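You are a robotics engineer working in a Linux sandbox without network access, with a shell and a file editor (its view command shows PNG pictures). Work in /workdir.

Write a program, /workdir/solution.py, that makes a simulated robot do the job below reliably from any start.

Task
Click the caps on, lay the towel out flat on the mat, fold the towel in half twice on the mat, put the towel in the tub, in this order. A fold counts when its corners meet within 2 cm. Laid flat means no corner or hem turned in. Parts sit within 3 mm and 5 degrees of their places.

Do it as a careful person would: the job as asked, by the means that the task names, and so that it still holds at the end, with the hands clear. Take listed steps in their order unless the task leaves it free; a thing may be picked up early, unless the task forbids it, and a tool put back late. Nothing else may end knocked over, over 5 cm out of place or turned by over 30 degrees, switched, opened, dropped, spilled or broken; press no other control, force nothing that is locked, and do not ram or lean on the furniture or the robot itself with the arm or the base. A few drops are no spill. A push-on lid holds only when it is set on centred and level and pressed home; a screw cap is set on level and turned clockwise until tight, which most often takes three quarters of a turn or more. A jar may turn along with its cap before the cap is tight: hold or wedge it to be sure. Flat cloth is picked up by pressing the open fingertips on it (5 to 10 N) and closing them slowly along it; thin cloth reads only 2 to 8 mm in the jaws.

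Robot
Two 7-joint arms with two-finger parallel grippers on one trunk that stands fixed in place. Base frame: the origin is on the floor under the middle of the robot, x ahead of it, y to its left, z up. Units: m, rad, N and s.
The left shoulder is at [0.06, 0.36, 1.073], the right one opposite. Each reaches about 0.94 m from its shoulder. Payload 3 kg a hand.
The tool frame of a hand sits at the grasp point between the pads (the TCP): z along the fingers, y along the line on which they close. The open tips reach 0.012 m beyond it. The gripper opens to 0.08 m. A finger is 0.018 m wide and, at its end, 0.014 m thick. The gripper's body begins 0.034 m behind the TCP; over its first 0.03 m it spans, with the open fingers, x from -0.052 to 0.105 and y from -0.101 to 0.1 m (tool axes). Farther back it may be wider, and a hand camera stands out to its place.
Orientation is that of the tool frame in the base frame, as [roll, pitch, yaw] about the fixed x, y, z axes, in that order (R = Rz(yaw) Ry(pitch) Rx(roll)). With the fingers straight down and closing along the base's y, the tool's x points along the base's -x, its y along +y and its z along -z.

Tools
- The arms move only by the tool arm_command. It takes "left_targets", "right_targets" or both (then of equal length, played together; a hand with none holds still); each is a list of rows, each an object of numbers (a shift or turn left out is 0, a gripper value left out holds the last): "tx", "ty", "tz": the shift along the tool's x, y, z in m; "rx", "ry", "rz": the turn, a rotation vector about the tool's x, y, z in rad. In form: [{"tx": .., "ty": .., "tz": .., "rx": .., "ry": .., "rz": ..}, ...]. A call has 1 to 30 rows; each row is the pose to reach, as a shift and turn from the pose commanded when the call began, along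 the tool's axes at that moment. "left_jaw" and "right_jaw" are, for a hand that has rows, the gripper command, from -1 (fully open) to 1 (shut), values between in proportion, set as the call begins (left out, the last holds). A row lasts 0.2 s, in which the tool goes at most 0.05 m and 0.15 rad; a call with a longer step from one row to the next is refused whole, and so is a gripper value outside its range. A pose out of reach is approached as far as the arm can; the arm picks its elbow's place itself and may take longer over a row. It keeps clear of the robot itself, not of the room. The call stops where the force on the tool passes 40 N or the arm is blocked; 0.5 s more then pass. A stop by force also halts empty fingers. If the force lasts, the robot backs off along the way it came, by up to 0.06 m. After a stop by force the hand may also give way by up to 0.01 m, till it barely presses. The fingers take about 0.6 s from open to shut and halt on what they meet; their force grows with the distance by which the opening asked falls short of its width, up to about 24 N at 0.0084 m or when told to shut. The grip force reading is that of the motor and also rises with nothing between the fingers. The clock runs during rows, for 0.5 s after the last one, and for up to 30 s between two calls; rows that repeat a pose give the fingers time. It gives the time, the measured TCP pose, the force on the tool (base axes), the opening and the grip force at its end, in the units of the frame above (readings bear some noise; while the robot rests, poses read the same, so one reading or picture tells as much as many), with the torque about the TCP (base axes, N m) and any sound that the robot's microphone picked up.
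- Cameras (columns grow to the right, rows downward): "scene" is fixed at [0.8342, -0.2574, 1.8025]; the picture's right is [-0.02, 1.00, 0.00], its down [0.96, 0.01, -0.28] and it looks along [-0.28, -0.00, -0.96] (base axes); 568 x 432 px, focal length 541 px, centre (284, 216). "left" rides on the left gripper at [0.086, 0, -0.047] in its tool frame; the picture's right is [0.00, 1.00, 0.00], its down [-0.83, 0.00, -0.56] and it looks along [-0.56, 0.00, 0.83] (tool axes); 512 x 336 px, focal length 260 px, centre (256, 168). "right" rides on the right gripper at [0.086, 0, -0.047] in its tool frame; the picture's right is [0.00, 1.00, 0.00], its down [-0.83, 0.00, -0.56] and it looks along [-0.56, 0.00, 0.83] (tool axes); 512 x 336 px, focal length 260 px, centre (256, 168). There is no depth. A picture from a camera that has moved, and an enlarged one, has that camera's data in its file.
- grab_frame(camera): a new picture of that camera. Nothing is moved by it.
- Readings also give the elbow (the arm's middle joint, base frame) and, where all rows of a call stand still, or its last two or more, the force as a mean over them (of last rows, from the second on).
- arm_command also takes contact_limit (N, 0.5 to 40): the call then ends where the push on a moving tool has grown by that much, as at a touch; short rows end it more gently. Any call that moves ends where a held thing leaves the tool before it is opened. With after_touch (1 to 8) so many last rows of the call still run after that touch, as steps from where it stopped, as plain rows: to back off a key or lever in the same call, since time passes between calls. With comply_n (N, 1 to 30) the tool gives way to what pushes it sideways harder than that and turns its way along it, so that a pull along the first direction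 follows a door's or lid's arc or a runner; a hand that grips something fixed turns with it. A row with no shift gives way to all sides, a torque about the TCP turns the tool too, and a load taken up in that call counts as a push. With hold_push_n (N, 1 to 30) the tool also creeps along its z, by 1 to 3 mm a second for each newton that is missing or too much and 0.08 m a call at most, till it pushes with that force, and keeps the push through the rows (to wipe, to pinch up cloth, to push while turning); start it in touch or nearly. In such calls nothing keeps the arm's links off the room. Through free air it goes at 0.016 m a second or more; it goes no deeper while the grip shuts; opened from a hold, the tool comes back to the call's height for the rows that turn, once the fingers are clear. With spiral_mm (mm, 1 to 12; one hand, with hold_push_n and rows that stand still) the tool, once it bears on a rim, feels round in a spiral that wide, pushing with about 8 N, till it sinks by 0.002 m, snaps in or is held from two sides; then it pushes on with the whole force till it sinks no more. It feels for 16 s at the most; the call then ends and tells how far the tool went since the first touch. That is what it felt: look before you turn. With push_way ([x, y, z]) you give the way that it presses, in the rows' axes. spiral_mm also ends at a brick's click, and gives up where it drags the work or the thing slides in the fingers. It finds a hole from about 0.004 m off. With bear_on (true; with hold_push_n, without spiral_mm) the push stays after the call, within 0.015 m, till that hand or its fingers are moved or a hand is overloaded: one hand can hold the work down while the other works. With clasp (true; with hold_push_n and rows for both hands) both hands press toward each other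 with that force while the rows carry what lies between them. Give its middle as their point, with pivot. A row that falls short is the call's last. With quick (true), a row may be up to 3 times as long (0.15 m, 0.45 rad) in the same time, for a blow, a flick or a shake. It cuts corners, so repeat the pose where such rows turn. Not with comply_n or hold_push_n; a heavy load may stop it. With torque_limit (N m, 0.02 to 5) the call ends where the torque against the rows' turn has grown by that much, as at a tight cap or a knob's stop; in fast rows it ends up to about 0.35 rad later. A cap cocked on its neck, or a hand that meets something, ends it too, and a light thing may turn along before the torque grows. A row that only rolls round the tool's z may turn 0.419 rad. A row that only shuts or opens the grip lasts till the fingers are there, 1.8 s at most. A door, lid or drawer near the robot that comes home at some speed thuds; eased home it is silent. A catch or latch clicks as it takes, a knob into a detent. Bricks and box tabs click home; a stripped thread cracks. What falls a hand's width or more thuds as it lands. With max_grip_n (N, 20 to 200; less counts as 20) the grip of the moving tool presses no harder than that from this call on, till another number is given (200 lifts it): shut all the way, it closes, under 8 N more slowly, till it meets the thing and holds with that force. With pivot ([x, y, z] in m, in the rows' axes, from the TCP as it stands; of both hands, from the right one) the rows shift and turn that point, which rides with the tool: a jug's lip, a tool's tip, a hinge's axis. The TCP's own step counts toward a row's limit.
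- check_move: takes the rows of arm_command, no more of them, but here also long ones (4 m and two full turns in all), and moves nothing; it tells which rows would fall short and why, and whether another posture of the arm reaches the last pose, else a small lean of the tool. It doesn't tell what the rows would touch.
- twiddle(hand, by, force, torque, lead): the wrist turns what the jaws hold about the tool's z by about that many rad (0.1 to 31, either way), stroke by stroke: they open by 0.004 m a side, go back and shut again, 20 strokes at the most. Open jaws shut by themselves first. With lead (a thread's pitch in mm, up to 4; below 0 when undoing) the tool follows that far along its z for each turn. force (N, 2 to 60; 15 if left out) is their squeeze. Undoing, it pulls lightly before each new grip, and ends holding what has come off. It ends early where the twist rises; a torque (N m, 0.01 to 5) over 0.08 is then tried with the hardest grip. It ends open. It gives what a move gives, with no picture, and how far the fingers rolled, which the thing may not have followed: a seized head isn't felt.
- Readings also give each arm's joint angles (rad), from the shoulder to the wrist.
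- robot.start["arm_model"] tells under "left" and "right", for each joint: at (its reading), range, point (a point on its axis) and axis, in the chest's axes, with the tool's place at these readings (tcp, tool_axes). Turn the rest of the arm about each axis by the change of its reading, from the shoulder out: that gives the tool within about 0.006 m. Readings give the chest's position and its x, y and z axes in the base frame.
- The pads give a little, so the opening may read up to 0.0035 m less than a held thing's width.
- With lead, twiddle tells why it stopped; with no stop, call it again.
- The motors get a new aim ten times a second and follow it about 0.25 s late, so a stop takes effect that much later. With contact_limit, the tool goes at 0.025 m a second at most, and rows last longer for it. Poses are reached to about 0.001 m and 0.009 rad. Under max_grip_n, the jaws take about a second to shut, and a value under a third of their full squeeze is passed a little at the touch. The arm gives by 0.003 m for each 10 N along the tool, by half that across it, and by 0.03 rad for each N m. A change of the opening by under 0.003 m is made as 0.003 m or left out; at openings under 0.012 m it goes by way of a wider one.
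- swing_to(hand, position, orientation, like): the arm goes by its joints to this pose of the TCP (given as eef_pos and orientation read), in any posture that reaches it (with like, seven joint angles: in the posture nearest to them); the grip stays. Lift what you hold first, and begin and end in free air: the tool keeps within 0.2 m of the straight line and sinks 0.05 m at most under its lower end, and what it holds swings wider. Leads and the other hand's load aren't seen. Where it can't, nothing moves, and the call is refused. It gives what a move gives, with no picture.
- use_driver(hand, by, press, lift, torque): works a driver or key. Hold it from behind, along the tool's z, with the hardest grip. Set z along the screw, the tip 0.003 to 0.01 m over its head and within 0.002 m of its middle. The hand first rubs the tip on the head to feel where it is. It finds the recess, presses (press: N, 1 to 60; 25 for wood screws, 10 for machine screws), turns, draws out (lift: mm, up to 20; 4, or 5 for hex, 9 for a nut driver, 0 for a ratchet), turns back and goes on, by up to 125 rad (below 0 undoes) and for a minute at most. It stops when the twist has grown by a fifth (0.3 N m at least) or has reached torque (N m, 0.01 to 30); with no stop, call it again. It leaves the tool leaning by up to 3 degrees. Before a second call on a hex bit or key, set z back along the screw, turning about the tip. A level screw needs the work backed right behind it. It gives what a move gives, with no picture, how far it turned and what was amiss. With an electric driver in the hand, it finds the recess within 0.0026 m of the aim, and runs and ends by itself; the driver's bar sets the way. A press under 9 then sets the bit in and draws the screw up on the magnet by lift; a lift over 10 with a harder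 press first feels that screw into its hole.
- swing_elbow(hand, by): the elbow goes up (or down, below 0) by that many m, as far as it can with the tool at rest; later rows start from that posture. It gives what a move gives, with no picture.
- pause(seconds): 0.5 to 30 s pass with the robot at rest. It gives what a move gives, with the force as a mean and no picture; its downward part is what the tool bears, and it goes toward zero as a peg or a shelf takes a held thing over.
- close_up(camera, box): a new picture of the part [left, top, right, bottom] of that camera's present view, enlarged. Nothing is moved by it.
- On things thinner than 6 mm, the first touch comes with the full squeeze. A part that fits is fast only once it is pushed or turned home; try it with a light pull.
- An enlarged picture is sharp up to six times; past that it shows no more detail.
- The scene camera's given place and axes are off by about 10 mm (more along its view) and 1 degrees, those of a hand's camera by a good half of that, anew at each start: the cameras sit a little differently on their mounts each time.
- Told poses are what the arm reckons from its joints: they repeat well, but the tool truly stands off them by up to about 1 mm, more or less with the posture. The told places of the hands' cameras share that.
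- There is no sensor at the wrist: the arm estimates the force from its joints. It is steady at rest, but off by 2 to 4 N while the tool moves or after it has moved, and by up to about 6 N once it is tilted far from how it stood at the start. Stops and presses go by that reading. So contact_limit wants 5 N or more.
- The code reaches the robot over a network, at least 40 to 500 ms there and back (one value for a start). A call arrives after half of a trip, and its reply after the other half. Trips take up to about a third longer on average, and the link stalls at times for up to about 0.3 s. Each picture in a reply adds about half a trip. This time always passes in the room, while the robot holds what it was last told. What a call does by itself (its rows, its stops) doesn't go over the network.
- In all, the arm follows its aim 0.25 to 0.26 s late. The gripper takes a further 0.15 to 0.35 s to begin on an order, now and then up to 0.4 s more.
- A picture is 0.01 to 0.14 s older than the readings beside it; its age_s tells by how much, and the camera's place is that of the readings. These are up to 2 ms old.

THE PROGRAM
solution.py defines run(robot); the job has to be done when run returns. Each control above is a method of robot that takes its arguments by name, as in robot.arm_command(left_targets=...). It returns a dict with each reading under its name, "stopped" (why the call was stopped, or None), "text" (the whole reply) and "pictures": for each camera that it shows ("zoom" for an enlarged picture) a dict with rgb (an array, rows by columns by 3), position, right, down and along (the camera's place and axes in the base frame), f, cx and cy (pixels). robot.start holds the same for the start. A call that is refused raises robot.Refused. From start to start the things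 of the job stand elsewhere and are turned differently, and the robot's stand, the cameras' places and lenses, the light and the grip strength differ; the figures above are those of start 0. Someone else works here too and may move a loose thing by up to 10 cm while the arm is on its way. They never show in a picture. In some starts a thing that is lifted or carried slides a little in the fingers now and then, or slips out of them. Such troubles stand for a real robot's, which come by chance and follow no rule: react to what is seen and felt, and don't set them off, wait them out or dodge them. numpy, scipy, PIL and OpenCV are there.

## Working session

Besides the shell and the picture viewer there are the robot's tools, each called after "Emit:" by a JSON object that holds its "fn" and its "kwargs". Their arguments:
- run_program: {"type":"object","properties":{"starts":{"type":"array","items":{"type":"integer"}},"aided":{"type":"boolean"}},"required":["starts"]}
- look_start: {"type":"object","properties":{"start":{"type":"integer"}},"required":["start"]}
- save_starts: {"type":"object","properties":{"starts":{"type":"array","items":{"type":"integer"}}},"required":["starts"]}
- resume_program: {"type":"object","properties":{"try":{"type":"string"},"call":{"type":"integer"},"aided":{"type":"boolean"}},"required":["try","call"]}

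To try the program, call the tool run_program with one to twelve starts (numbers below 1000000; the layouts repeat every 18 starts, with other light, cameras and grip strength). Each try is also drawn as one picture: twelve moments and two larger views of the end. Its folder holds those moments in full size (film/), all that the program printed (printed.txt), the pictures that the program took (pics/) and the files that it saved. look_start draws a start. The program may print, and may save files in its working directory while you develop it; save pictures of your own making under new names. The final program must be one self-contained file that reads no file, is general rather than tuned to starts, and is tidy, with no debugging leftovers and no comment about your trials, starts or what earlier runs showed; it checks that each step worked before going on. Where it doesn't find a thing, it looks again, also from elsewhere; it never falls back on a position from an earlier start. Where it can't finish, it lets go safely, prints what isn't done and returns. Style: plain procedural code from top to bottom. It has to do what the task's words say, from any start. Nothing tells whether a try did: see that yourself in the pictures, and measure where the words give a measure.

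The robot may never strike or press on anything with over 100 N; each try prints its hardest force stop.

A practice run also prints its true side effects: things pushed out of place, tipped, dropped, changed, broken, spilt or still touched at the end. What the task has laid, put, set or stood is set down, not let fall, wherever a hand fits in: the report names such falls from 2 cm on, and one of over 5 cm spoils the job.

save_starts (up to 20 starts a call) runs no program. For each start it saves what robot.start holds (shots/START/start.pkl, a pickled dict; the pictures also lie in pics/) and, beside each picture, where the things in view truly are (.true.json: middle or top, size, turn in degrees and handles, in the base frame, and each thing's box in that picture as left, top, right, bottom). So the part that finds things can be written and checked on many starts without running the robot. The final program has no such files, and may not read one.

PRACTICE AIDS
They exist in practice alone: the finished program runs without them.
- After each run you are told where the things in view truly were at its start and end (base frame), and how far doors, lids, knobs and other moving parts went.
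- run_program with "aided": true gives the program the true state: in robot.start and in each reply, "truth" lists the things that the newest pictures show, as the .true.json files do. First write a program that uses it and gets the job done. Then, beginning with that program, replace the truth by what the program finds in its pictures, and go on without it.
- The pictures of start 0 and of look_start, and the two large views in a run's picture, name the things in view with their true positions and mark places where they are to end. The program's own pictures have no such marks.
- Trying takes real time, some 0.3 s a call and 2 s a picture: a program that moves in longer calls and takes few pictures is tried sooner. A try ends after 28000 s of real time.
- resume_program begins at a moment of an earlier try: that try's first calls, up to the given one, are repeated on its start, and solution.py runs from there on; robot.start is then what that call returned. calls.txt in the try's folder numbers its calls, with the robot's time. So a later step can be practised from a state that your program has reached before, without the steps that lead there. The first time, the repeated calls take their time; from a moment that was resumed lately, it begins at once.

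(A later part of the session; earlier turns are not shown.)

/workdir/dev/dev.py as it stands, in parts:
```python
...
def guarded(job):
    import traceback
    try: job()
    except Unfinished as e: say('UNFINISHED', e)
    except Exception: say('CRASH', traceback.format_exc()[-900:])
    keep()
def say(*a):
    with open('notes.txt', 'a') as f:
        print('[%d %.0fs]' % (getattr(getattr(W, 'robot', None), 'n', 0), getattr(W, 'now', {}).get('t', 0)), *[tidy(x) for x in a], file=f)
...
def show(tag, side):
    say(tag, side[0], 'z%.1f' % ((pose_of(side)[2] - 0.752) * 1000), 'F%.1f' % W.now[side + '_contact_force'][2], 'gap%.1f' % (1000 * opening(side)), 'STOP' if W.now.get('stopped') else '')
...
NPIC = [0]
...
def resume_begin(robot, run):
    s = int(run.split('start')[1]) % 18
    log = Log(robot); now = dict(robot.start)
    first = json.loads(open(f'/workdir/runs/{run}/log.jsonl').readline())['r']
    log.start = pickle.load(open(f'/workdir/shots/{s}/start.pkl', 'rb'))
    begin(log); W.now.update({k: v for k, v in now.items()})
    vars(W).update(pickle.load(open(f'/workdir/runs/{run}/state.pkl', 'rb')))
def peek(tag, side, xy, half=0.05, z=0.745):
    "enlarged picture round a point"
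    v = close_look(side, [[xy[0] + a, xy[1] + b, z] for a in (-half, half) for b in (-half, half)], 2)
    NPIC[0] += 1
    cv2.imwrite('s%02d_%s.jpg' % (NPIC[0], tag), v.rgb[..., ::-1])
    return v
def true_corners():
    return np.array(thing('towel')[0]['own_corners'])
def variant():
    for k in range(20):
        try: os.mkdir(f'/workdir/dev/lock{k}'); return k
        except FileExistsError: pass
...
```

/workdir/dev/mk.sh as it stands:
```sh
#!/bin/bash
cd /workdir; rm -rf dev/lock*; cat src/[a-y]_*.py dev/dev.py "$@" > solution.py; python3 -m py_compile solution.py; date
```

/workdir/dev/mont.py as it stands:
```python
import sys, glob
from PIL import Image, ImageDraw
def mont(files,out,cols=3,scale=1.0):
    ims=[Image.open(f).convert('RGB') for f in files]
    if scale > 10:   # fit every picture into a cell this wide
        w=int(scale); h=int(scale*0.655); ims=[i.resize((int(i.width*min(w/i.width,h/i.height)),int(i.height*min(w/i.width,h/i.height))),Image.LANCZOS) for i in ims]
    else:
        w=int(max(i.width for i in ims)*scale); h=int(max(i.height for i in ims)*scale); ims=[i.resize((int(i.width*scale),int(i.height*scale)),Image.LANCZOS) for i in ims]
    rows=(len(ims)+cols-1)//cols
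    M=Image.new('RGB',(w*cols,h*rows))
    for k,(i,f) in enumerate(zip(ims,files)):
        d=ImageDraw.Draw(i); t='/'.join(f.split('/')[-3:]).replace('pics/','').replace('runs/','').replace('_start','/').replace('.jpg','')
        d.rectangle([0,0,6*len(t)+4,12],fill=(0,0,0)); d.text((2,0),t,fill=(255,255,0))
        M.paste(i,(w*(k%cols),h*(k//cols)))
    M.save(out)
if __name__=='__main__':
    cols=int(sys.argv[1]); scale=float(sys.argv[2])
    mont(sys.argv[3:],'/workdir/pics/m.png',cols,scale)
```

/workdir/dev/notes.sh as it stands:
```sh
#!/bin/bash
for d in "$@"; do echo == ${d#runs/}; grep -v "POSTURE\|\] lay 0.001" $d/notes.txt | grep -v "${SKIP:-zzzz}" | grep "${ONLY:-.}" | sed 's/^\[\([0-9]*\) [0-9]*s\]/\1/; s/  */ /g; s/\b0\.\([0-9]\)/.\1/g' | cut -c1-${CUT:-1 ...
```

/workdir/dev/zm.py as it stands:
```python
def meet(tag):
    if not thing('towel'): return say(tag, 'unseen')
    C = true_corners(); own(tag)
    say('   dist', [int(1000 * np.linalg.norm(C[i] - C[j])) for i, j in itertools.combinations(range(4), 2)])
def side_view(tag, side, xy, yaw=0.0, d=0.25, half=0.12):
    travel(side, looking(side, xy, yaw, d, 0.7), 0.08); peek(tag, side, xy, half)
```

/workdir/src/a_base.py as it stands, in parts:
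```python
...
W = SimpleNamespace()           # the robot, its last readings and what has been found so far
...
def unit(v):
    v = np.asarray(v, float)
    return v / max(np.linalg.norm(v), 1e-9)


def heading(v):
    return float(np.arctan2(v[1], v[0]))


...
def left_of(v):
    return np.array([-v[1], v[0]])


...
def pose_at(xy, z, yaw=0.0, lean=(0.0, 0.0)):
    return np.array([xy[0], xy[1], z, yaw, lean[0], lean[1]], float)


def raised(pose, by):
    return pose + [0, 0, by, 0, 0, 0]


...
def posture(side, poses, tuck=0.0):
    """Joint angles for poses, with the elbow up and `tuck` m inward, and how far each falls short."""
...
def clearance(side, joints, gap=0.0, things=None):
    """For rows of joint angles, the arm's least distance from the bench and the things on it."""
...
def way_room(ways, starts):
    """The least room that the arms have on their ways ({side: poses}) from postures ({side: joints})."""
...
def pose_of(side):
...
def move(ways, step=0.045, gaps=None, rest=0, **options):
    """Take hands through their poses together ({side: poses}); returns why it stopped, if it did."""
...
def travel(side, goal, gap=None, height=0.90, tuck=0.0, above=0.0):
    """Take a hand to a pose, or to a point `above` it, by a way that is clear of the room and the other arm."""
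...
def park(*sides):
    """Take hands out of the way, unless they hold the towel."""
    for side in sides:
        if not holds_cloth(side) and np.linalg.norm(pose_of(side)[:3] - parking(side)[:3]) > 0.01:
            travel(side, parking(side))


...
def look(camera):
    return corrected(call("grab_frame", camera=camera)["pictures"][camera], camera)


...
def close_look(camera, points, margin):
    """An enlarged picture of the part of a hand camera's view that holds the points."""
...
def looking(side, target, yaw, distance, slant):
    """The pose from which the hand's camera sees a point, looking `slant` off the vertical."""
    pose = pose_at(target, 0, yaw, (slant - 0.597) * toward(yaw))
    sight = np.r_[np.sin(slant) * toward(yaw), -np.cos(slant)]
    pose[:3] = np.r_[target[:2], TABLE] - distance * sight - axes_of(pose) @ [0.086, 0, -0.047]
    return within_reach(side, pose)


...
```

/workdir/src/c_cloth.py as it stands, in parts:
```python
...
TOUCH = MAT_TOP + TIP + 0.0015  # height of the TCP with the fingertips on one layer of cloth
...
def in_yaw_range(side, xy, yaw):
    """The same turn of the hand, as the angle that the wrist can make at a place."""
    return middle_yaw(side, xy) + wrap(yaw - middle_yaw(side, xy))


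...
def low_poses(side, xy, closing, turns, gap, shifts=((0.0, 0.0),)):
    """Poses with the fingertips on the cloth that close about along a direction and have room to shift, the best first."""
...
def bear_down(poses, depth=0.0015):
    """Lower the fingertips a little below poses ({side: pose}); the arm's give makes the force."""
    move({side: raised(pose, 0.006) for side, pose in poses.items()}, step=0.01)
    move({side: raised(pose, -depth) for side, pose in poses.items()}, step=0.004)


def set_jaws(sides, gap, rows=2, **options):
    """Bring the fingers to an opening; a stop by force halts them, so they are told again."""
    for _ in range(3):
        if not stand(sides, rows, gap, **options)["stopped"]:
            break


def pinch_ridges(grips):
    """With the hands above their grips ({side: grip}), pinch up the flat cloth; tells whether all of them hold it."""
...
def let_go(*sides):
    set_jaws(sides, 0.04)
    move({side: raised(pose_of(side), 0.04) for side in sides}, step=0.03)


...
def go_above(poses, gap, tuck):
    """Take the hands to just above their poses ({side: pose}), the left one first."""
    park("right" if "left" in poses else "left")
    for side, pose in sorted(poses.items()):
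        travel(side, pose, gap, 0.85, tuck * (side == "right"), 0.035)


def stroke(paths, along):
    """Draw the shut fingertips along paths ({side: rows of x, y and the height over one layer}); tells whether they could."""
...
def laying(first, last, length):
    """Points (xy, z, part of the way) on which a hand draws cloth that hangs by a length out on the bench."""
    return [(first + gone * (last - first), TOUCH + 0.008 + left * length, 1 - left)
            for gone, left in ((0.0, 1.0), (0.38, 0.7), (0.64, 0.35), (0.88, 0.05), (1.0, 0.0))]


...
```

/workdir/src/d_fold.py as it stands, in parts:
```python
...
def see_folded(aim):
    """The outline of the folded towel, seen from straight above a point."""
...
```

View /workdir/pics/m.png

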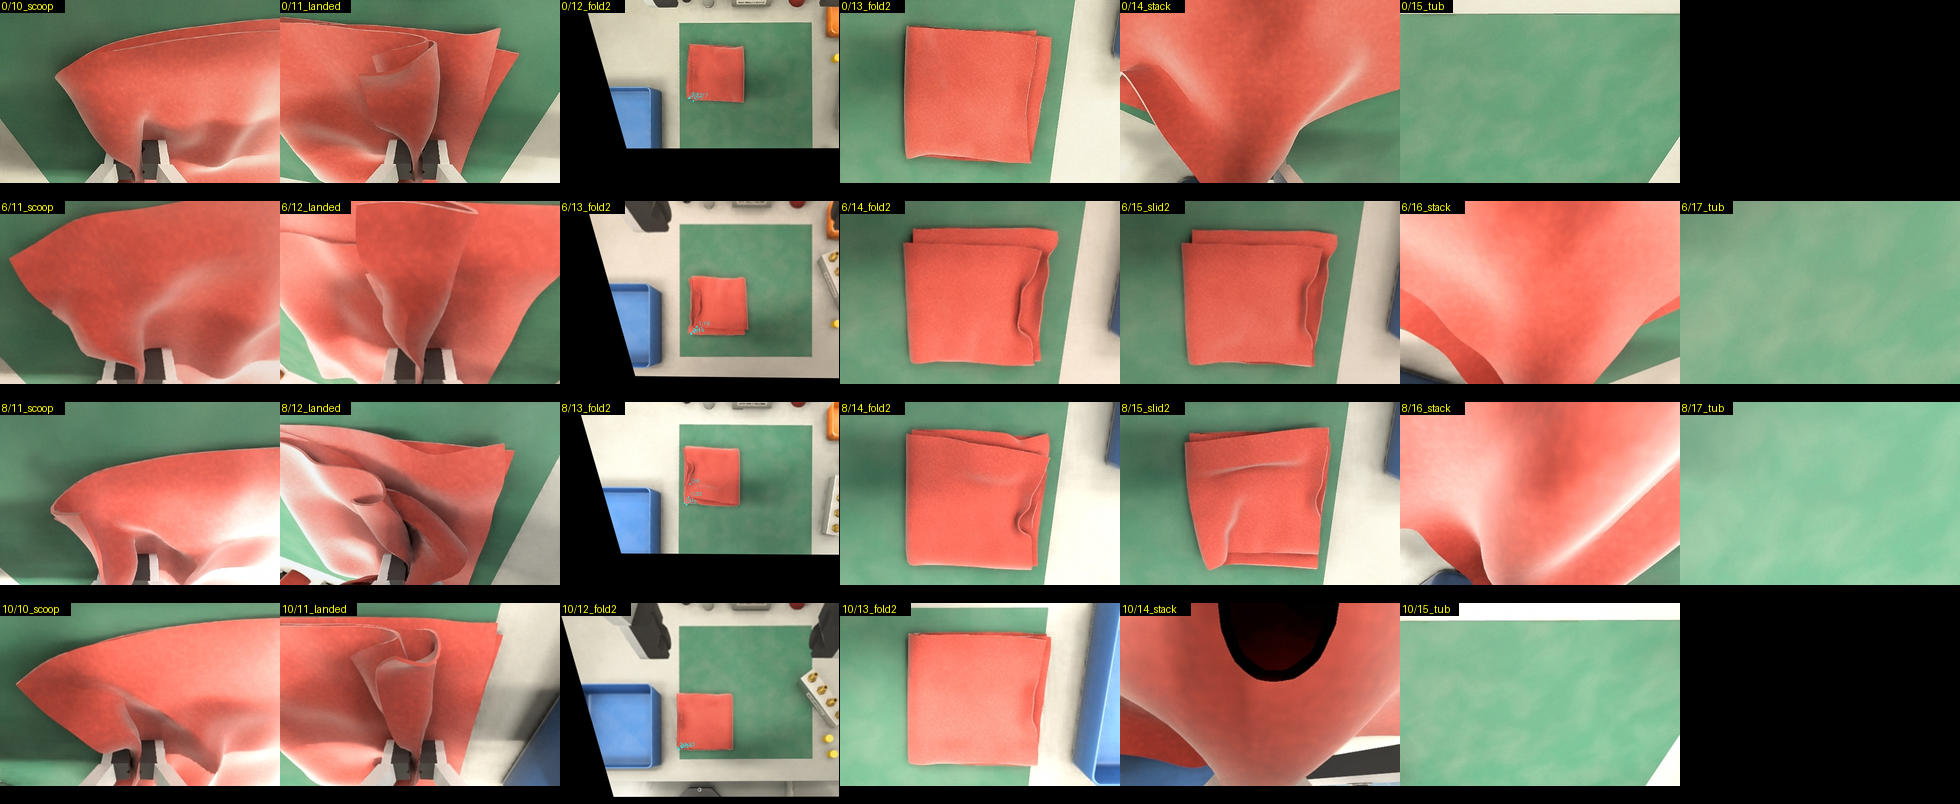

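```bash
cd /workdir && cat > dev/e0.py <<'EOF'
def strip_truth():
    C = true_corners()[:, :2]
    order = np.argsort(C[:, 1]); right, left = C[order[:2]].mean(0), C[order[2:]].mean(0)
    along = unit(left - right); ahead = -left_of(along)
    return (left + right) / 2, along, ahead
def watch(tag, xy, half=0.16, z=0.8, side='left'):
    v = close_look(side, [[xy[0] + a, xy[1] + b, c] for a in (-half, half) for b in (-half, half) for c in (0.74, z)], 2)
    NPIC[0] += 1; cv2.imwrite('s%02d_%s.jpg' % (NPIC[0], tag), v.rgb[..., ::-1]); meet(tag)
def lay_by_one(pose, last, way, drag=0.16, length=0.145):
    first = last - drag * way
    return [pose_at(xy, z, pose[3]) for xy, z, _ in laying(first, last, length)]
EOF
cat > dev/e1.py <<'EOF'
def job():
    look('right'); meet('begin')
    hem, along, ahead = strip_truth()
    xy = hem + 0.075 * ahead
    park('right')
    travel('left', looking('left', hem + [0.05, 0.0], -0.5, 0.36, 0.95), 0.08)
    pose = low_poses('right', xy, along, (0.0,), 0.07)[0]; say(pose)
    grip = SimpleNamespace(pose=pose, gap=0.07, corner=None)
    travel('right', pose, 0.07, 0.86, 0.0, 0.05)
    pinch_ridges({'right': grip}); watch('pinched', xy)
    move({'right': raised(pose, 0.02)}, step=0.01); watch('up20', xy)
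    move({'right': raised(pose, 0.05)}, step=0.01); watch('up50', xy)
    move({'right': raised(pose, 0.1)}, step=0.015); watch('up100', xy, z=0.86)
    move({'right': raised(pose, 0.17)}, step=0.015); watch('up170', xy, z=0.92)
    way = lay_by_one(pose, xy + 0.09 * along, along)
    move({'right': way}, step=0.02); watch('laid', xy)
    let_go('right'); outline = see_folded(xy + 0.02 * along); peek('top', 'right', xy + 0.02 * along, 0.11); meet('END')
def run(robot):
    resume_begin(robot, '049_start10'); guarded(job)
EOF
dev/mk.sh dev/zm.py dev/e0.py dev/e1.py; sed -n '132,139p' runs/049_start10/calls.txt | cut -c1-150
```

```text
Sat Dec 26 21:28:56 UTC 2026
132 263.1 s arm_command
133 263.3 s grab_frame
134 265.6 s swing_to
135 267.4 s arm_command
136 267.6 s grab_frame
137 269.8 s swing_to
138 273.2 s swing_to
139 274.8 s arm_command
```

Emit:
{"fn": "resume_program", "kwargs": {"try": "049_start10", "call": 136, "aided": true}}

```text
start 10: the program ran to its end; ended at 338 s after 40 calls; force stops 0; side effects: none; picture: runs/050_start10/film.png
truly, at the start (base frame, m): glue manifold middle [0.615, -0.501, 0.764], turned -143.0 degrees; yellow port cap middle [0.693, -0.644, 0.749], turned -116.0 degrees; yellow port cap middle [0.513, -0.521, 0.749], turned -1.0 degrees; yellow port cap middle [0.472, -0.533, 0.749], turned -5.0 degrees; yellow port cap middle [0.595, -0.611, 0.749], turned 43.0 degrees; towel middle [0.743, -0.022, 0.755], its own corners [[0.722, -0.019, 0.741], [0.71, -0.094, 0.744], [0.711, -0.079, 0.749], [0.802, 0.087, 0.741]], 29% lying open; mat top [0.64, -0.305, 0.741], turned -90.0 degrees; tub top [0.54, 0.02, 0.744], turned -90.0 degrees; tub middle [0.54, 0.02, 0.765], turned -90.0 degrees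; test record slip middle [0.475, 0.29, 0.881], its own corners [[0.425, 0.324, 0.88], [0.425, 0.256, 0.881], [0.525, 0.256, 0.88], [0.525, 0.324, 0.88]], 100% lying open
truly, at the end (base frame, m): glue manifold middle [0.615, -0.501, 0.764], turned -143.0 degrees; yellow port cap middle [0.693, -0.644, 0.749], turned -116.0 degrees; yellow port cap middle [0.513, -0.521, 0.749], turned -1.0 degrees; yellow port cap middle [0.472, -0.533, 0.749], turned -5.0 degrees; yellow port cap middle [0.595, -0.611, 0.749], turned 43.0 degrees; towel middle [0.574, -0.256, 0.758], its own corners [[0.503, -0.301, 0.742], [0.592, -0.365, 0.742], [0.569, -0.202, 0.742], [0.516, -0.269, 0.748]], 23% lying open; mat top [0.64, -0.305, 0.741], turned -90.0 degrees; tub top [0.54, 0.02, 0.744], turned -90.0 degrees; test record slip middle [0.475, 0.29, 0.881], its own corners [[0.425, 0.324, 0.88], [0.425, 0.256, 0.881], [0.525, 0.256, 0.88], [0.525, 0.324, 0.88]], 100% lying open; rubber stamp middle [0.59, 0.305, 0.918], turned -90.0 degrees; tub middle [0.54, 0.02, 0.765], turned -90.0 degrees
```

```bash
cd /workdir; dev/notes.sh runs/050_start10; python3 dev/mont.py 4 480 runs/050_start10/s[0-9]*.jpg
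```

```text
== 050_start10
1 true begin (-152,-111,3) (-148,-114,2) (-148,184,2) (-150,182,3) open .51
1 dist (5,295,293,298,296,3)
4 [ .565 -.27 .754 -.003 0. -0. ]
10 ridge 1.5 r z3.4 F7.2 gap2.9 
11 true pinched (-154,-75,4) (-148,-114,2) (-148,184,2) (-150,152,4) open .42
11 dist (39,259,227,298,266,32)
13 true up20 (-155,-76,5) (-148,-114,2) (-148,184,2) (-153,151,3) open .43
13 dist (38,260,227,298,265,33)
15 true up50 (-156,-66,3) (-148,-114,2) (-148,184,2) (-158,129,2) open .4
15 dist (48,250,195,298,243,55)
17 true up100 (-156,-16,2) (-140,-112,2) (-147,183,2) (-156,77,2) open .32
17 dist (97,199,93,295,189,106)
19 true up170 (-149,27,55) (-68,-63,2) (-90,130,2) (-146,45,50) open .16
19 dist (132,129,18,194,141,112)
21 true laid (-135,9,2) (-48,-59,2) (-71,103,2) (-122,39,6) open .23
21 dist (110,113,32,163,122,81)
23 tight way .007754
40 true END (-137,4,2) (-48,-60,2) (-71,103,2) (-124,36,8) open .23
40 dist (109,118,35,164,122,85)
```

View /workdir/pics/m.png

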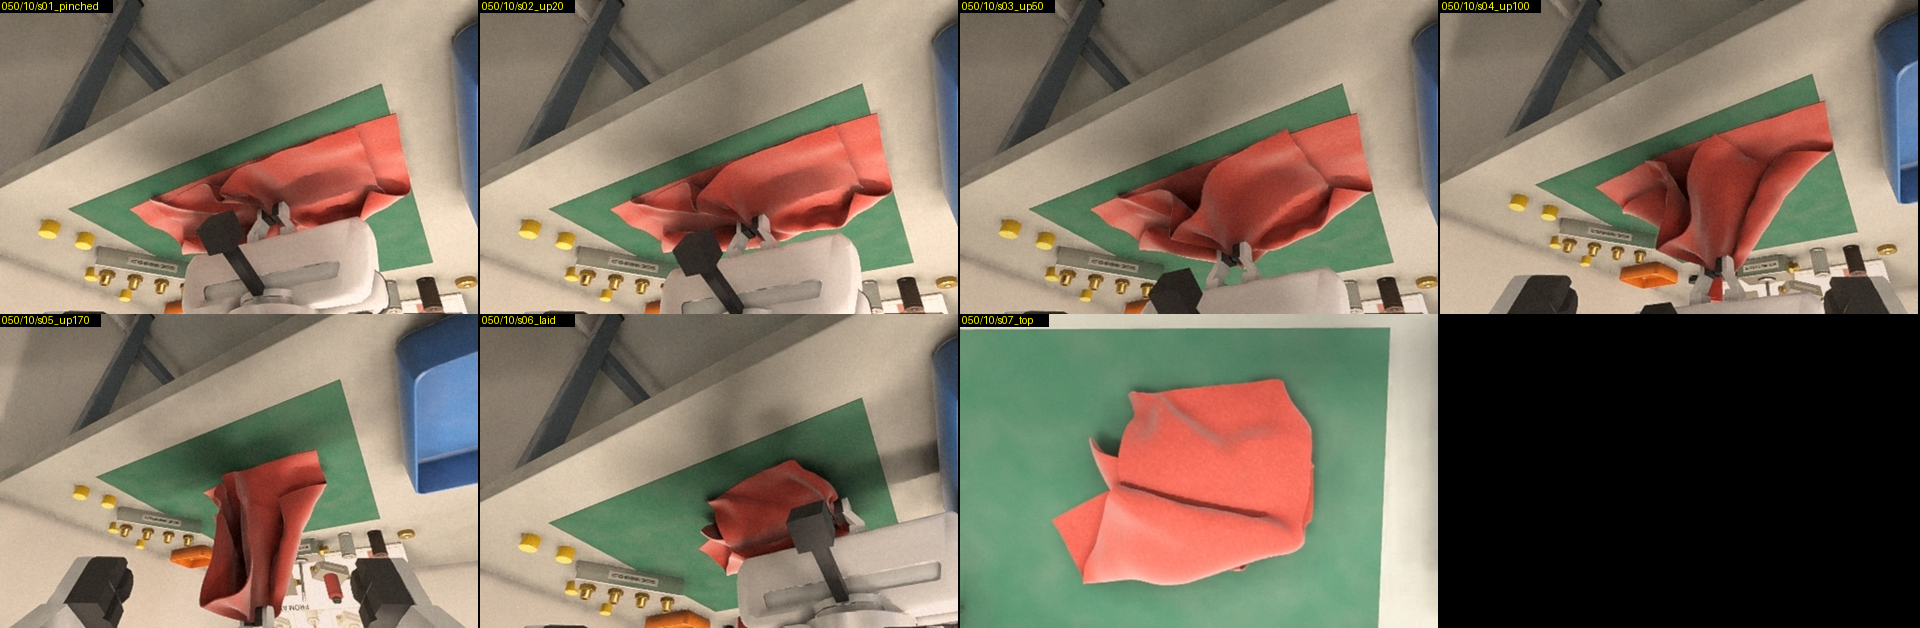

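```bash
cd /workdir && cat >> dev/e0.py <<'EOF'
def flip_way(start, end, scoop, tilt, beyond=0.005):
    along = unit(end - start)
    held, goal = start + (scoop - 0.006) * along, end - (scoop - 0.006 - beyond) * along
    up = (0.29 - 2 * scoop + 0.012) / 0.202
    for tuck, half in itertools.product((0.0, 0.12), (-0.5, 0.5)):
        yaw = in_yaw_range("right", start, heading(along) + half * np.pi)
        way = [pose_at(held - scoop / 2 * along, TOUCH + 0.0012, yaw, 0.05 * along), pose_at(held, TOUCH + 0.0012, yaw, 0.05 * along)]
        way += [pose_at(held + part * (goal - held), TOUCH + (z * up if z > 0.04 else z), yaw, -t * along)
                for part, z, t in ((0.05, 0.05, 0.0), (0.23, 0.1, 0.3), (0.49, 0.115, 0.5), (0.77, 0.085, 0.5), (0.95, 0.04, min(0.45, tilt + 0.2)), (1.0, 0.012, tilt))]
        joints = posture("right", way[0], tuck)[0]
        space = min(clearance("right", joints, scoop)[0], way_room({"right": way}, {"right": joints[0]}))
        if space > 0.0005: return SimpleNamespace(way=way, tuck=tuck, along=along)
        say('space', space)
def do_scoop(pose, along, scoop, tuck=0.0):
    go_above({"right": pose}, scoop, tuck)
    bear_down({"right": pose}, 0.003)
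    for left in (2 / 3, 1 / 3, 0.0):
        move({"right": pose_of("right") + [*(scoop / 6 * along), 0, 0, 0, 0]}, step=0.002, gaps={"right": left * scoop}, max_grip_n=200)
    set_jaws(["right"], 0.0, max_grip_n=20); show('scooped', 'right')
def top_view(tag, xy):
    outline = see_folded(xy); peek(tag, 'right', xy, 0.11); meet(tag); return outline
def slant(tag, xy, yaw=0.0):
    travel('right', looking('right', xy, yaw, 0.24, 0.9), 0.08); peek(tag, 'right', xy, 0.09)
def flip(scoop, across, tilt):
    look('right'); hem, along, ahead = strip_truth()
    start, end = hem + across * ahead - 0.146 * along, hem + across * ahead + 0.146 * along
    plan = flip_way(start, end, scoop, tilt)
    do_scoop(plan.way[0], plan.along, scoop, plan.tuck); peek('scoop', 'right', start, 0.09); meet('scoop')
    move({"right": plan.way[2:-1]}, step=0.02, rest=1); move({"right": plan.way[-1]}, step=0.01)
    peek('landed', 'right', end, 0.3); meet('landed')
    set_jaws(["right"], 0.04, max_grip_n=200)
    move({"right": pose_of("right") + [*(0.01 * plan.along), 0.05, 0, 0, 0]})
    W.towel = hem + 0.072 * ahead + 0.073 * along
    return hem, along, ahead
EOF
cat > dev/e2.py <<'EOF'
def job():
    v = variant()
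    scoop, across, tilt = ((0.08, 0.072, 0.3), (0.03, 0.072, 0.3), (0.05, 0.105, 0.3))[v]; say(scoop, across, tilt)
    hem, along, ahead = flip(scoop, across, tilt)
    slant('slant', W.towel); meet('FOLD2')
    at = hem + 0.04 * ahead + 0.146 * along
    stroke({'right': np.array([[*(at - 0.06 * along), 0.012], [*(at - 0.012 * along), 0.008], [*(at - 0.012 * along), 0.002]])}, along)
    slant('ironed', W.towel); meet('IRONED')
    top_view('top', W.towel)
def run(robot):
    resume_begin(robot, '049_start10'); guarded(job)
EOF
dev/mk.sh dev/zm.py dev/e0.py dev/e2.py
```

```text
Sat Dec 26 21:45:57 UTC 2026
```

Emit:
{"fn": "resume_program", "kwargs": {"try": "049_start10", "call": 136, "aided": true}}

```text
start 10: the program ran to its end; ended at 268 s after 1 calls; force stops 0; side effects: none; picture: runs/051_start10/film.png
truly, at the start (base frame, m): glue manifold middle [0.615, -0.501, 0.764], turned -143.0 degrees; yellow port cap middle [0.693, -0.644, 0.749], turned -116.0 degrees; yellow port cap middle [0.513, -0.521, 0.749], turned -1.0 degrees; yellow port cap middle [0.472, -0.533, 0.749], turned -5.0 degrees; yellow port cap middle [0.595, -0.611, 0.749], turned 43.0 degrees; towel middle [0.743, -0.022, 0.755], its own corners [[0.722, -0.019, 0.741], [0.71, -0.094, 0.744], [0.711, -0.079, 0.749], [0.802, 0.087, 0.741]], 29% lying open; mat top [0.64, -0.305, 0.741], turned -90.0 degrees; tub top [0.54, 0.02, 0.744], turned -90.0 degrees; tub middle [0.54, 0.02, 0.765], turned -90.0 degrees; test record slip middle [0.475, 0.29, 0.881], its own corners [[0.425, 0.324, 0.88], [0.425, 0.256, 0.881], [0.525, 0.256, 0.88], [0.525, 0.324, 0.88]], 100% lying open
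truly, at the end (base frame, m): glue manifold middle [0.615, -0.501, 0.764], turned -143.0 degrees; yellow port cap middle [0.693, -0.644, 0.749], turned -116.0 degrees; yellow port cap middle [0.513, -0.521, 0.749], turned -1.0 degrees; yellow port cap middle [0.472, -0.533, 0.749], turned -5.0 degrees; yellow port cap middle [0.595, -0.611, 0.749], turned 43.0 degrees; towel middle [0.557, -0.271, 0.744], its own corners [[0.488, -0.416, 0.743], [0.492, -0.419, 0.742], [0.492, -0.121, 0.742], [0.49, -0.123, 0.743]], 51% lying open; mat top [0.64, -0.305, 0.741], turned -90.0 degrees; tub top [0.54, 0.02, 0.744], turned -90.0 degrees; test record slip middle [0.475, 0.29, 0.881], its own corners [[0.425, 0.324, 0.88], [0.425, 0.256, 0.881], [0.525, 0.256, 0.88], [0.525, 0.324, 0.88]], 100% lying open; test record slip middle [0.479, 0.362, 0.881], its own corners [[0.429, 0.396, 0.88], [0.429, 0.328, 0.88], [0.529, 0.328, 0.88], [0.529, 0.396, 0.88]], 100% lying open; rubber stamp middle [0.59, 0.305, 0.918], turned -90.0 degrees; tub middle [0.54, 0.02, 0.765], turned -90.0 degrees
```

Emit:
{"fn": "resume_program", "kwargs": {"try": "049_start10", "call": 136, "aided": true}}

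```text
start 10: the program ran to its end; ended at 268 s after 1 calls; force stops 0; side effects: none; picture: runs/052_start10/film.png
truly, at the start (base frame, m): glue manifold middle [0.615, -0.501, 0.764], turned -143.0 degrees; yellow port cap middle [0.693, -0.644, 0.749], turned -116.0 degrees; yellow port cap middle [0.513, -0.521, 0.749], turned -1.0 degrees; yellow port cap middle [0.472, -0.533, 0.749], turned -5.0 degrees; yellow port cap middle [0.595, -0.611, 0.749], turned 43.0 degrees; towel middle [0.743, -0.022, 0.755], its own corners [[0.722, -0.019, 0.741], [0.71, -0.094, 0.744], [0.711, -0.079, 0.749], [0.802, 0.087, 0.741]], 29% lying open; mat top [0.64, -0.305, 0.741], turned -90.0 degrees; tub top [0.54, 0.02, 0.744], turned -90.0 degrees; tub middle [0.54, 0.02, 0.765], turned -90.0 degrees; test record slip middle [0.475, 0.29, 0.881], its own corners [[0.425, 0.324, 0.88], [0.425, 0.256, 0.881], [0.525, 0.256, 0.88], [0.525, 0.324, 0.88]], 100% lying open
truly, at the end (base frame, m): glue manifold middle [0.615, -0.501, 0.764], turned -143.0 degrees; yellow port cap middle [0.693, -0.644, 0.749], turned -116.0 degrees; yellow port cap middle [0.513, -0.521, 0.749], turned -1.0 degrees; yellow port cap middle [0.472, -0.533, 0.749], turned -5.0 degrees; yellow port cap middle [0.595, -0.611, 0.749], turned 43.0 degrees; towel middle [0.557, -0.271, 0.744], its own corners [[0.488, -0.416, 0.743], [0.492, -0.419, 0.742], [0.492, -0.121, 0.742], [0.49, -0.123, 0.743]], 51% lying open; mat top [0.64, -0.305, 0.741], turned -90.0 degrees; tub top [0.54, 0.02, 0.744], turned -90.0 degrees; test record slip middle [0.475, 0.29, 0.881], its own corners [[0.425, 0.324, 0.88], [0.425, 0.256, 0.881], [0.525, 0.256, 0.88], [0.525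, 0.324, 0.88]], 100% lying open; test record slip middle [0.479, 0.362, 0.881], its own corners [[0.429, 0.396, 0.88], [0.429, 0.328, 0.88], [0.529, 0.328, 0.88], [0.529, 0.396, 0.88]], 100% lying open; rubber stamp middle [0.59, 0.305, 0.918], turned -90.0 degrees; tub middle [0.54, 0.02, 0.765], turned -90.0 degrees
```

Emit:
{"fn": "resume_program", "kwargs": {"try": "049_start10", "call": 136, "aided": true}}

```text
start 10: the program ran to its end; ended at 268 s after 1 calls; force stops 0; side effects: none; picture: runs/053_start10/film.png
truly, at the start (base frame, m): glue manifold middle [0.615, -0.501, 0.764], turned -143.0 degrees; yellow port cap middle [0.693, -0.644, 0.749], turned -116.0 degrees; yellow port cap middle [0.513, -0.521, 0.749], turned -1.0 degrees; yellow port cap middle [0.472, -0.533, 0.749], turned -5.0 degrees; yellow port cap middle [0.595, -0.611, 0.749], turned 43.0 degrees; towel middle [0.743, -0.022, 0.755], its own corners [[0.722, -0.019, 0.741], [0.71, -0.094, 0.744], [0.711, -0.079, 0.749], [0.802, 0.087, 0.741]], 29% lying open; mat top [0.64, -0.305, 0.741], turned -90.0 degrees; tub top [0.54, 0.02, 0.744], turned -90.0 degrees; tub middle [0.54, 0.02, 0.765], turned -90.0 degrees; test record slip middle [0.475, 0.29, 0.881], its own corners [[0.425, 0.324, 0.88], [0.425, 0.256, 0.881], [0.525, 0.256, 0.88], [0.525, 0.324, 0.88]], 100% lying open
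truly, at the end (base frame, m): glue manifold middle [0.615, -0.501, 0.764], turned -143.0 degrees; yellow port cap middle [0.693, -0.644, 0.749], turned -116.0 degrees; yellow port cap middle [0.513, -0.521, 0.749], turned -1.0 degrees; yellow port cap middle [0.472, -0.533, 0.749], turned -5.0 degrees; yellow port cap middle [0.595, -0.611, 0.749], turned 43.0 degrees; towel middle [0.557, -0.271, 0.744], its own corners [[0.488, -0.416, 0.743], [0.492, -0.419, 0.742], [0.492, -0.121, 0.742], [0.49, -0.123, 0.743]], 51% lying open; mat top [0.64, -0.305, 0.741], turned -90.0 degrees; tub top [0.54, 0.02, 0.744], turned -90.0 degrees; test record slip middle [0.475, 0.29, 0.881], its own corners [[0.425, 0.324, 0.88], [0.425, 0.256, 0.881], [0.525, 0.256, 0.88], [0.525, 0.324, 0.88]], 100% lying open; test record slip middle [0.479, 0.362, 0.881], its own corners [[0.429, 0.396, 0.88], [0.429, 0.328, 0.88], [0.529, 0.328, 0.88], [0.529, 0.396, 0.88]], 100% lying open; rubber stamp middle [0.59, 0.305, 0.918], turned -90.0 degrees; tub middle [0.54, 0.02, 0.765], turned -90.0 degrees
```

```bash
cd /workdir; dev/notes.sh runs/05[123]_start10; python3 dev/mont.py 5 390 runs/05[123]_start10/s[0-9]*.jpg
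```

```text
== 051_start10
0 .08 .072 .3
1 space -.00225
1 space -.00225
1 space -.002248
1 space -.002249
1 CRASH Traceback (most recent call last):
 File "solution.py", line 1540, in guarded
 try: job()
 ~~~^^
 File "solution.py", line 1674, in job
 hem, along, ahead = flip(scoop, across, tilt)
 ~~~~^^^^^^^^^^^^^^^^^^^^^
 File "solution.py", line 1664, in flip
 do_scoop(plan.way[0], plan.along, scoop, plan.tuck); peek('scoop', 'right', start, .09); meet('scoop')
 ^^^^^^^^
AttributeError: 'NoneType' object has no attribute 'way'
== 052_start10
0 .03 .072 .3
1 space -.005305
1 space -.005305
1 space -.005306
1 space -.005305
1 CRASH Traceback (most recent call last):
 File "solution.py", line 1540, in guarded
 try: job()
 ~~~^^
 File "solution.py", line 1674, in job
 hem, along, ahead = flip(scoop, across, tilt)
 ~~~~^^^^^^^^^^^^^^^^^^^^^
 File "solution.py", line 1664, in flip
 do_scoop(plan.way[0], plan.along, scoop, plan.tuck); peek('scoop', 'right', start, .09); meet('scoop')
 ^^^^^^^^
AttributeError: 'NoneType' object has no attribute 'way'
== 053_start10
0 .05 .105 .3
1 space -.008225
1 space -.008225
1 space -.008225
1 space -.008225
1 CRASH Traceback (most recent call last):
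 File "solution.py", line 1540, in guarded
 try: job()
 ~~~^^
 File "solution.py", line 1674, in job
 hem, along, ahead = flip(scoop, across, tilt)
 ~~~~^^^^^^^^^^^^^^^^^^^^^
 File "solution.py", line 1664, in flip
 do_scoop(plan.way[0], plan.along, scoop, plan.tuck); peek('scoop', 'right', start, .09); meet('scoop')
 ^^^^^^^^
AttributeError: 'NoneType' object has no attribute 'way'Traceback (most recent call last):
  File "/workdir/dev/mont.py", line 18, in <module>
    mont(sys.argv[3:],'/workdir/pics/m.png',cols,scale)
    ~~~~^^^^^^^^^^^^^^^^^^^^^^^^^^^^^^^^^^^^^^^^^^^^^^^
  File "/workdir/dev/mont.py", line 4, in mont
    ims=[Image.open(f).convert('RGB') for f in files]
         ~~~~~~~~~~^^^
    fp = builtins.open(filename, "rb")
FileNotFoundError: [Errno 2] No such file or directory: 'runs/05[123]_start10/s[0-9]*.jpg'
```

View /workdir/pics/m.png

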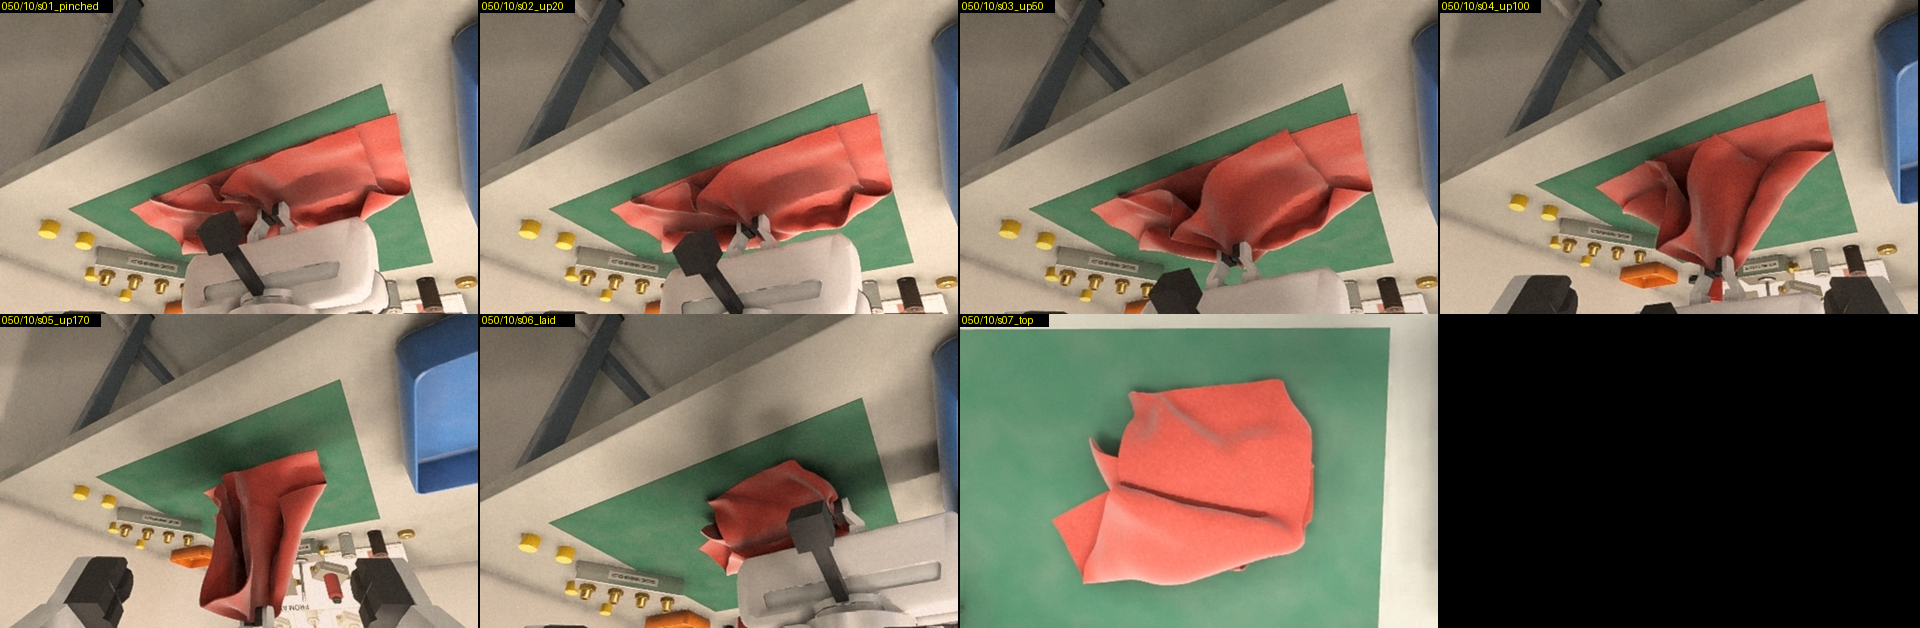

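```bash
cd /workdir && rm pics/m.png; sed -i 's/((0.08, 0.072, 0.3), (0.03, 0.072, 0.3), (0.05, 0.105, 0.3))/((0.08, 0.072, 0.05), (0.03, 0.072, 0.05), (0.05, 0.105, 0.05))/' dev/e2.py; sed -i 's/if space > 0.0005: return/if space > -0.009: say("space", space); return/' dev/e0.py; dev/mk.sh dev/zm.py dev/e0.py dev/e2.py
```

```text
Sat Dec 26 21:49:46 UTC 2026
```

Emit:
{"fn": "resume_program", "kwargs": {"try": "049_start10", "call": 136, "aided": true}}

```text
start 10: the program ran to its end; ended at 333 s after 40 calls; force stops 0; side effects: none; picture: runs/054_start10/film.png
truly, at the start (base frame, m): glue manifold middle [0.615, -0.501, 0.764], turned -143.0 degrees; yellow port cap middle [0.693, -0.644, 0.749], turned -116.0 degrees; yellow port cap middle [0.513, -0.521, 0.749], turned -1.0 degrees; yellow port cap middle [0.472, -0.533, 0.749], turned -5.0 degrees; yellow port cap middle [0.595, -0.611, 0.749], turned 43.0 degrees; towel middle [0.743, -0.022, 0.755], its own corners [[0.722, -0.019, 0.741], [0.71, -0.094, 0.744], [0.711, -0.079, 0.749], [0.802, 0.087, 0.741]], 29% lying open; mat top [0.64, -0.305, 0.741], turned -90.0 degrees; tub top [0.54, 0.02, 0.744], turned -90.0 degrees; tub middle [0.54, 0.02, 0.765], turned -90.0 degrees; test record slip middle [0.475, 0.29, 0.881], its own corners [[0.425, 0.324, 0.88], [0.425, 0.256, 0.881], [0.525, 0.256, 0.88], [0.525, 0.324, 0.88]], 100% lying open
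truly, at the end (base frame, m): glue manifold middle [0.615, -0.501, 0.764], turned -143.0 degrees; yellow port cap middle [0.693, -0.644, 0.749], turned -116.0 degrees; yellow port cap middle [0.513, -0.521, 0.749], turned -1.0 degrees; yellow port cap middle [0.472, -0.533, 0.749], turned -5.0 degrees; yellow port cap middle [0.595, -0.611, 0.749], turned 43.0 degrees; towel middle [0.559, -0.202, 0.747], its own corners [[0.513, -0.122, 0.75], [0.495, -0.16, 0.769], [0.492, -0.121, 0.742], [0.489, -0.124, 0.744]], 28% lying open; mat top [0.64, -0.305, 0.741], turned -90.0 degrees; tub top [0.54, 0.02, 0.744], turned -90.0 degrees; test record slip middle [0.475, 0.29, 0.881], its own corners [[0.425, 0.324, 0.88], [0.425, 0.256, 0.881], [0.525, 0.256, 0.88], [0.525, 0.324, 0.88]], 100% lying open; test record slip middle [0.479, 0.362, 0.881], its own corners [[0.429, 0.396, 0.88], [0.429, 0.328, 0.88], [0.529, 0.328, 0.88], [0.529, 0.396, 0.88]], 100% lying open; rubber stamp middle [0.59, 0.305, 0.918], turned -90.0 degrees; tub middle [0.54, 0.02, 0.765], turned -90.0 degrees
```

Emit:
{"fn": "resume_program", "kwargs": {"try": "049_start10", "call": 136, "aided": true}}

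```text
start 10: the program ran to its end; ended at 333 s after 40 calls; force stops 0; side effects: none; picture: runs/055_start10/film.png
truly, at the start (base frame, m): glue manifold middle [0.615, -0.501, 0.764], turned -143.0 degrees; yellow port cap middle [0.693, -0.644, 0.749], turned -116.0 degrees; yellow port cap middle [0.513, -0.521, 0.749], turned -1.0 degrees; yellow port cap middle [0.472, -0.533, 0.749], turned -5.0 degrees; yellow port cap middle [0.595, -0.611, 0.749], turned 43.0 degrees; towel middle [0.743, -0.022, 0.755], its own corners [[0.722, -0.019, 0.741], [0.71, -0.094, 0.744], [0.711, -0.079, 0.749], [0.802, 0.087, 0.741]], 29% lying open; mat top [0.64, -0.305, 0.741], turned -90.0 degrees; tub top [0.54, 0.02, 0.744], turned -90.0 degrees; tub middle [0.54, 0.02, 0.765], turned -90.0 degrees; test record slip middle [0.475, 0.29, 0.881], its own corners [[0.425, 0.324, 0.88], [0.425, 0.256, 0.881], [0.525, 0.256, 0.88], [0.525, 0.324, 0.88]], 100% lying open
truly, at the end (base frame, m): glue manifold middle [0.615, -0.501, 0.764], turned -143.0 degrees; yellow port cap middle [0.693, -0.644, 0.749], turned -116.0 degrees; yellow port cap middle [0.513, -0.521, 0.749], turned -1.0 degrees; yellow port cap middle [0.472, -0.533, 0.749], turned -5.0 degrees; yellow port cap middle [0.595, -0.611, 0.749], turned 43.0 degrees; towel middle [0.552, -0.204, 0.748], its own corners [[0.499, -0.111, 0.751], [0.499, -0.293, 0.755], [0.492, -0.121, 0.742], [0.486, -0.13, 0.743]], 30% lying open; mat top [0.64, -0.305, 0.741], turned -90.0 degrees; tub top [0.54, 0.02, 0.744], turned -90.0 degrees; test record slip middle [0.475, 0.29, 0.881], its own corners [[0.425, 0.324, 0.88], [0.425, 0.256, 0.881], [0.525, 0.256, 0.88], [0.525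, 0.324, 0.88]], 100% lying open; test record slip middle [0.479, 0.362, 0.881], its own corners [[0.429, 0.396, 0.88], [0.429, 0.328, 0.88], [0.529, 0.328, 0.88], [0.529, 0.396, 0.88]], 100% lying open; rubber stamp middle [0.59, 0.305, 0.918], turned -90.0 degrees; tub middle [0.54, 0.02, 0.765], turned -90.0 degrees
```

Emit:
{"fn": "resume_program", "kwargs": {"try": "049_start10", "call": 136, "aided": true}}

```text
start 10: the program ran to its end; ended at 333 s after 40 calls; force stops 0; side effects: none; picture: runs/056_start10/film.png
truly, at the start (base frame, m): glue manifold middle [0.615, -0.501, 0.764], turned -143.0 degrees; yellow port cap middle [0.693, -0.644, 0.749], turned -116.0 degrees; yellow port cap middle [0.513, -0.521, 0.749], turned -1.0 degrees; yellow port cap middle [0.472, -0.533, 0.749], turned -5.0 degrees; yellow port cap middle [0.595, -0.611, 0.749], turned 43.0 degrees; towel middle [0.743, -0.022, 0.755], its own corners [[0.722, -0.019, 0.741], [0.71, -0.094, 0.744], [0.711, -0.079, 0.749], [0.802, 0.087, 0.741]], 29% lying open; mat top [0.64, -0.305, 0.741], turned -90.0 degrees; tub top [0.54, 0.02, 0.744], turned -90.0 degrees; tub middle [0.54, 0.02, 0.765], turned -90.0 degrees; test record slip middle [0.475, 0.29, 0.881], its own corners [[0.425, 0.324, 0.88], [0.425, 0.256, 0.881], [0.525, 0.256, 0.88], [0.525, 0.324, 0.88]], 100% lying open
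truly, at the end (base frame, m): glue manifold middle [0.615, -0.501, 0.764], turned -143.0 degrees; yellow port cap middle [0.693, -0.644, 0.749], turned -116.0 degrees; yellow port cap middle [0.513, -0.521, 0.749], turned -1.0 degrees; yellow port cap middle [0.472, -0.533, 0.749], turned -5.0 degrees; yellow port cap middle [0.595, -0.611, 0.749], turned 43.0 degrees; towel middle [0.559, -0.193, 0.746], its own corners [[0.496, -0.12, 0.755], [0.495, -0.129, 0.758], [0.492, -0.121, 0.742], [0.49, -0.123, 0.744]], 27% lying open; mat top [0.64, -0.305, 0.741], turned -90.0 degrees; tub top [0.54, 0.02, 0.744], turned -90.0 degrees; test record slip middle [0.475, 0.29, 0.881], its own corners [[0.425, 0.324, 0.88], [0.425, 0.256, 0.881], [0.525, 0.256, 0.88], [0.525, 0.324, 0.88]], 100% lying open; test record slip middle [0.479, 0.362, 0.881], its own corners [[0.429, 0.396, 0.88], [0.429, 0.328, 0.88], [0.529, 0.328, 0.88], [0.529, 0.396, 0.88]], 100% lying open; rubber stamp middle [0.59, 0.305, 0.918], turned -90.0 degrees; tub middle [0.54, 0.02, 0.765], turned -90.0 degrees; new screen middle [0.875, -0.205, 0.765], turned -90.0 degrees
```

```bash
cd /workdir; dev/notes.sh runs/05[456]_start10; python3 dev/mont.py 5 390 runs/05[456]_start10/s[0-9]*.jpg
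```

```text
== 054_start10
0 .08 .072 .05
1 space .0103
9 scooped r z3.4 F7.3 gap4.0 
10 true scoop (-115,-82,23) (-107,-82,9) (-148,184,2) (-150,181,3) open .42
10 dist (16,268,266,269,266,3)
13 true landed (-140,113,32) (-141,89,10) (-148,184,2) (-150,181,3) open .28
13 dist (32,77,74,95,92,3)
19 true FOLD2 (-129,151,31) (-141,100,29) (-148,184,2) (-150,181,3) open .29
19 dist (52,47,46,88,85,3)
24 stroke r y1.2 l0.2 F[-1. 2. 4.]
29 true IRONED (-127,183,10) (-145,145,29) (-148,184,2) (-151,181,4) open .28
29 dist (46,22,24,47,44,4)
40 true top (-127,183,10) (-145,145,29) (-148,184,2) (-151,181,4) open .28
40 dist (46,22,24,47,44,4)
== 055_start10
0 .03 .072 .05
1 space .002408
9 scooped r z3.4 F6.4 gap2.5 
10 true scoop (-137,-117,10) (-140,-113,2) (-148,184,2) (-152,176,3) open .49
10 dist (9,301,293,297,289,9)
13 true landed (-129,173,6) (-131,2,25) (-148,184,2) (-152,175,3) open .3
13 dist (172,22,23,184,175,9)
19 true FOLD2 (-136,168,9) (-132,0,23) (-148,184,2) (-152,175,3) open .3
19 dist (168,21,18,185,177,9)
24 stroke r y1.2 l0.2 F[-2. -0. 7.]
29 true IRONED (-141,194,11) (-141,12,15) (-148,184,2) (-154,175,3) open .3
29 dist (182,15,24,172,163,10)
40 true top (-141,194,11) (-141,12,15) (-148,184,2) (-154,175,3) open .3
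40 dist (182,15,24,172,163,10)
== 056_start10
0 .05 .105 .05
1 space -.002533
9 scooped r z2.8 F5.1 gap5.4 
10 true scoop (-136,-110,11) (-132,-111,2) (-148,184,2) (-150,182,3) open .46
10 dist (9,294,292,295,293,3)
13 true landed (-140,136,32) (-137,110,12) (-148,184,2) (-150,182,3) open .27
13 dist (32,57,55,75,73,3)
19 true FOLD2 (-144,184,17) (-144,173,23) (-148,184,2) (-150,182,3) open .27
19 dist (12,15,15,24,22,3)
24 stroke r y1.2 l0.2 F[-1. 1. 4.]
29 true IRONED (-144,185,15) (-145,176,18) (-148,184,2) (-150,182,4) open .27
29 dist (9,13,12,18,16,3)
40 true top (-144,185,15) (-145,176,18) (-148,184,2) (-150,182,4) open .27
40 dist (9,13,12,18,16,3)
```

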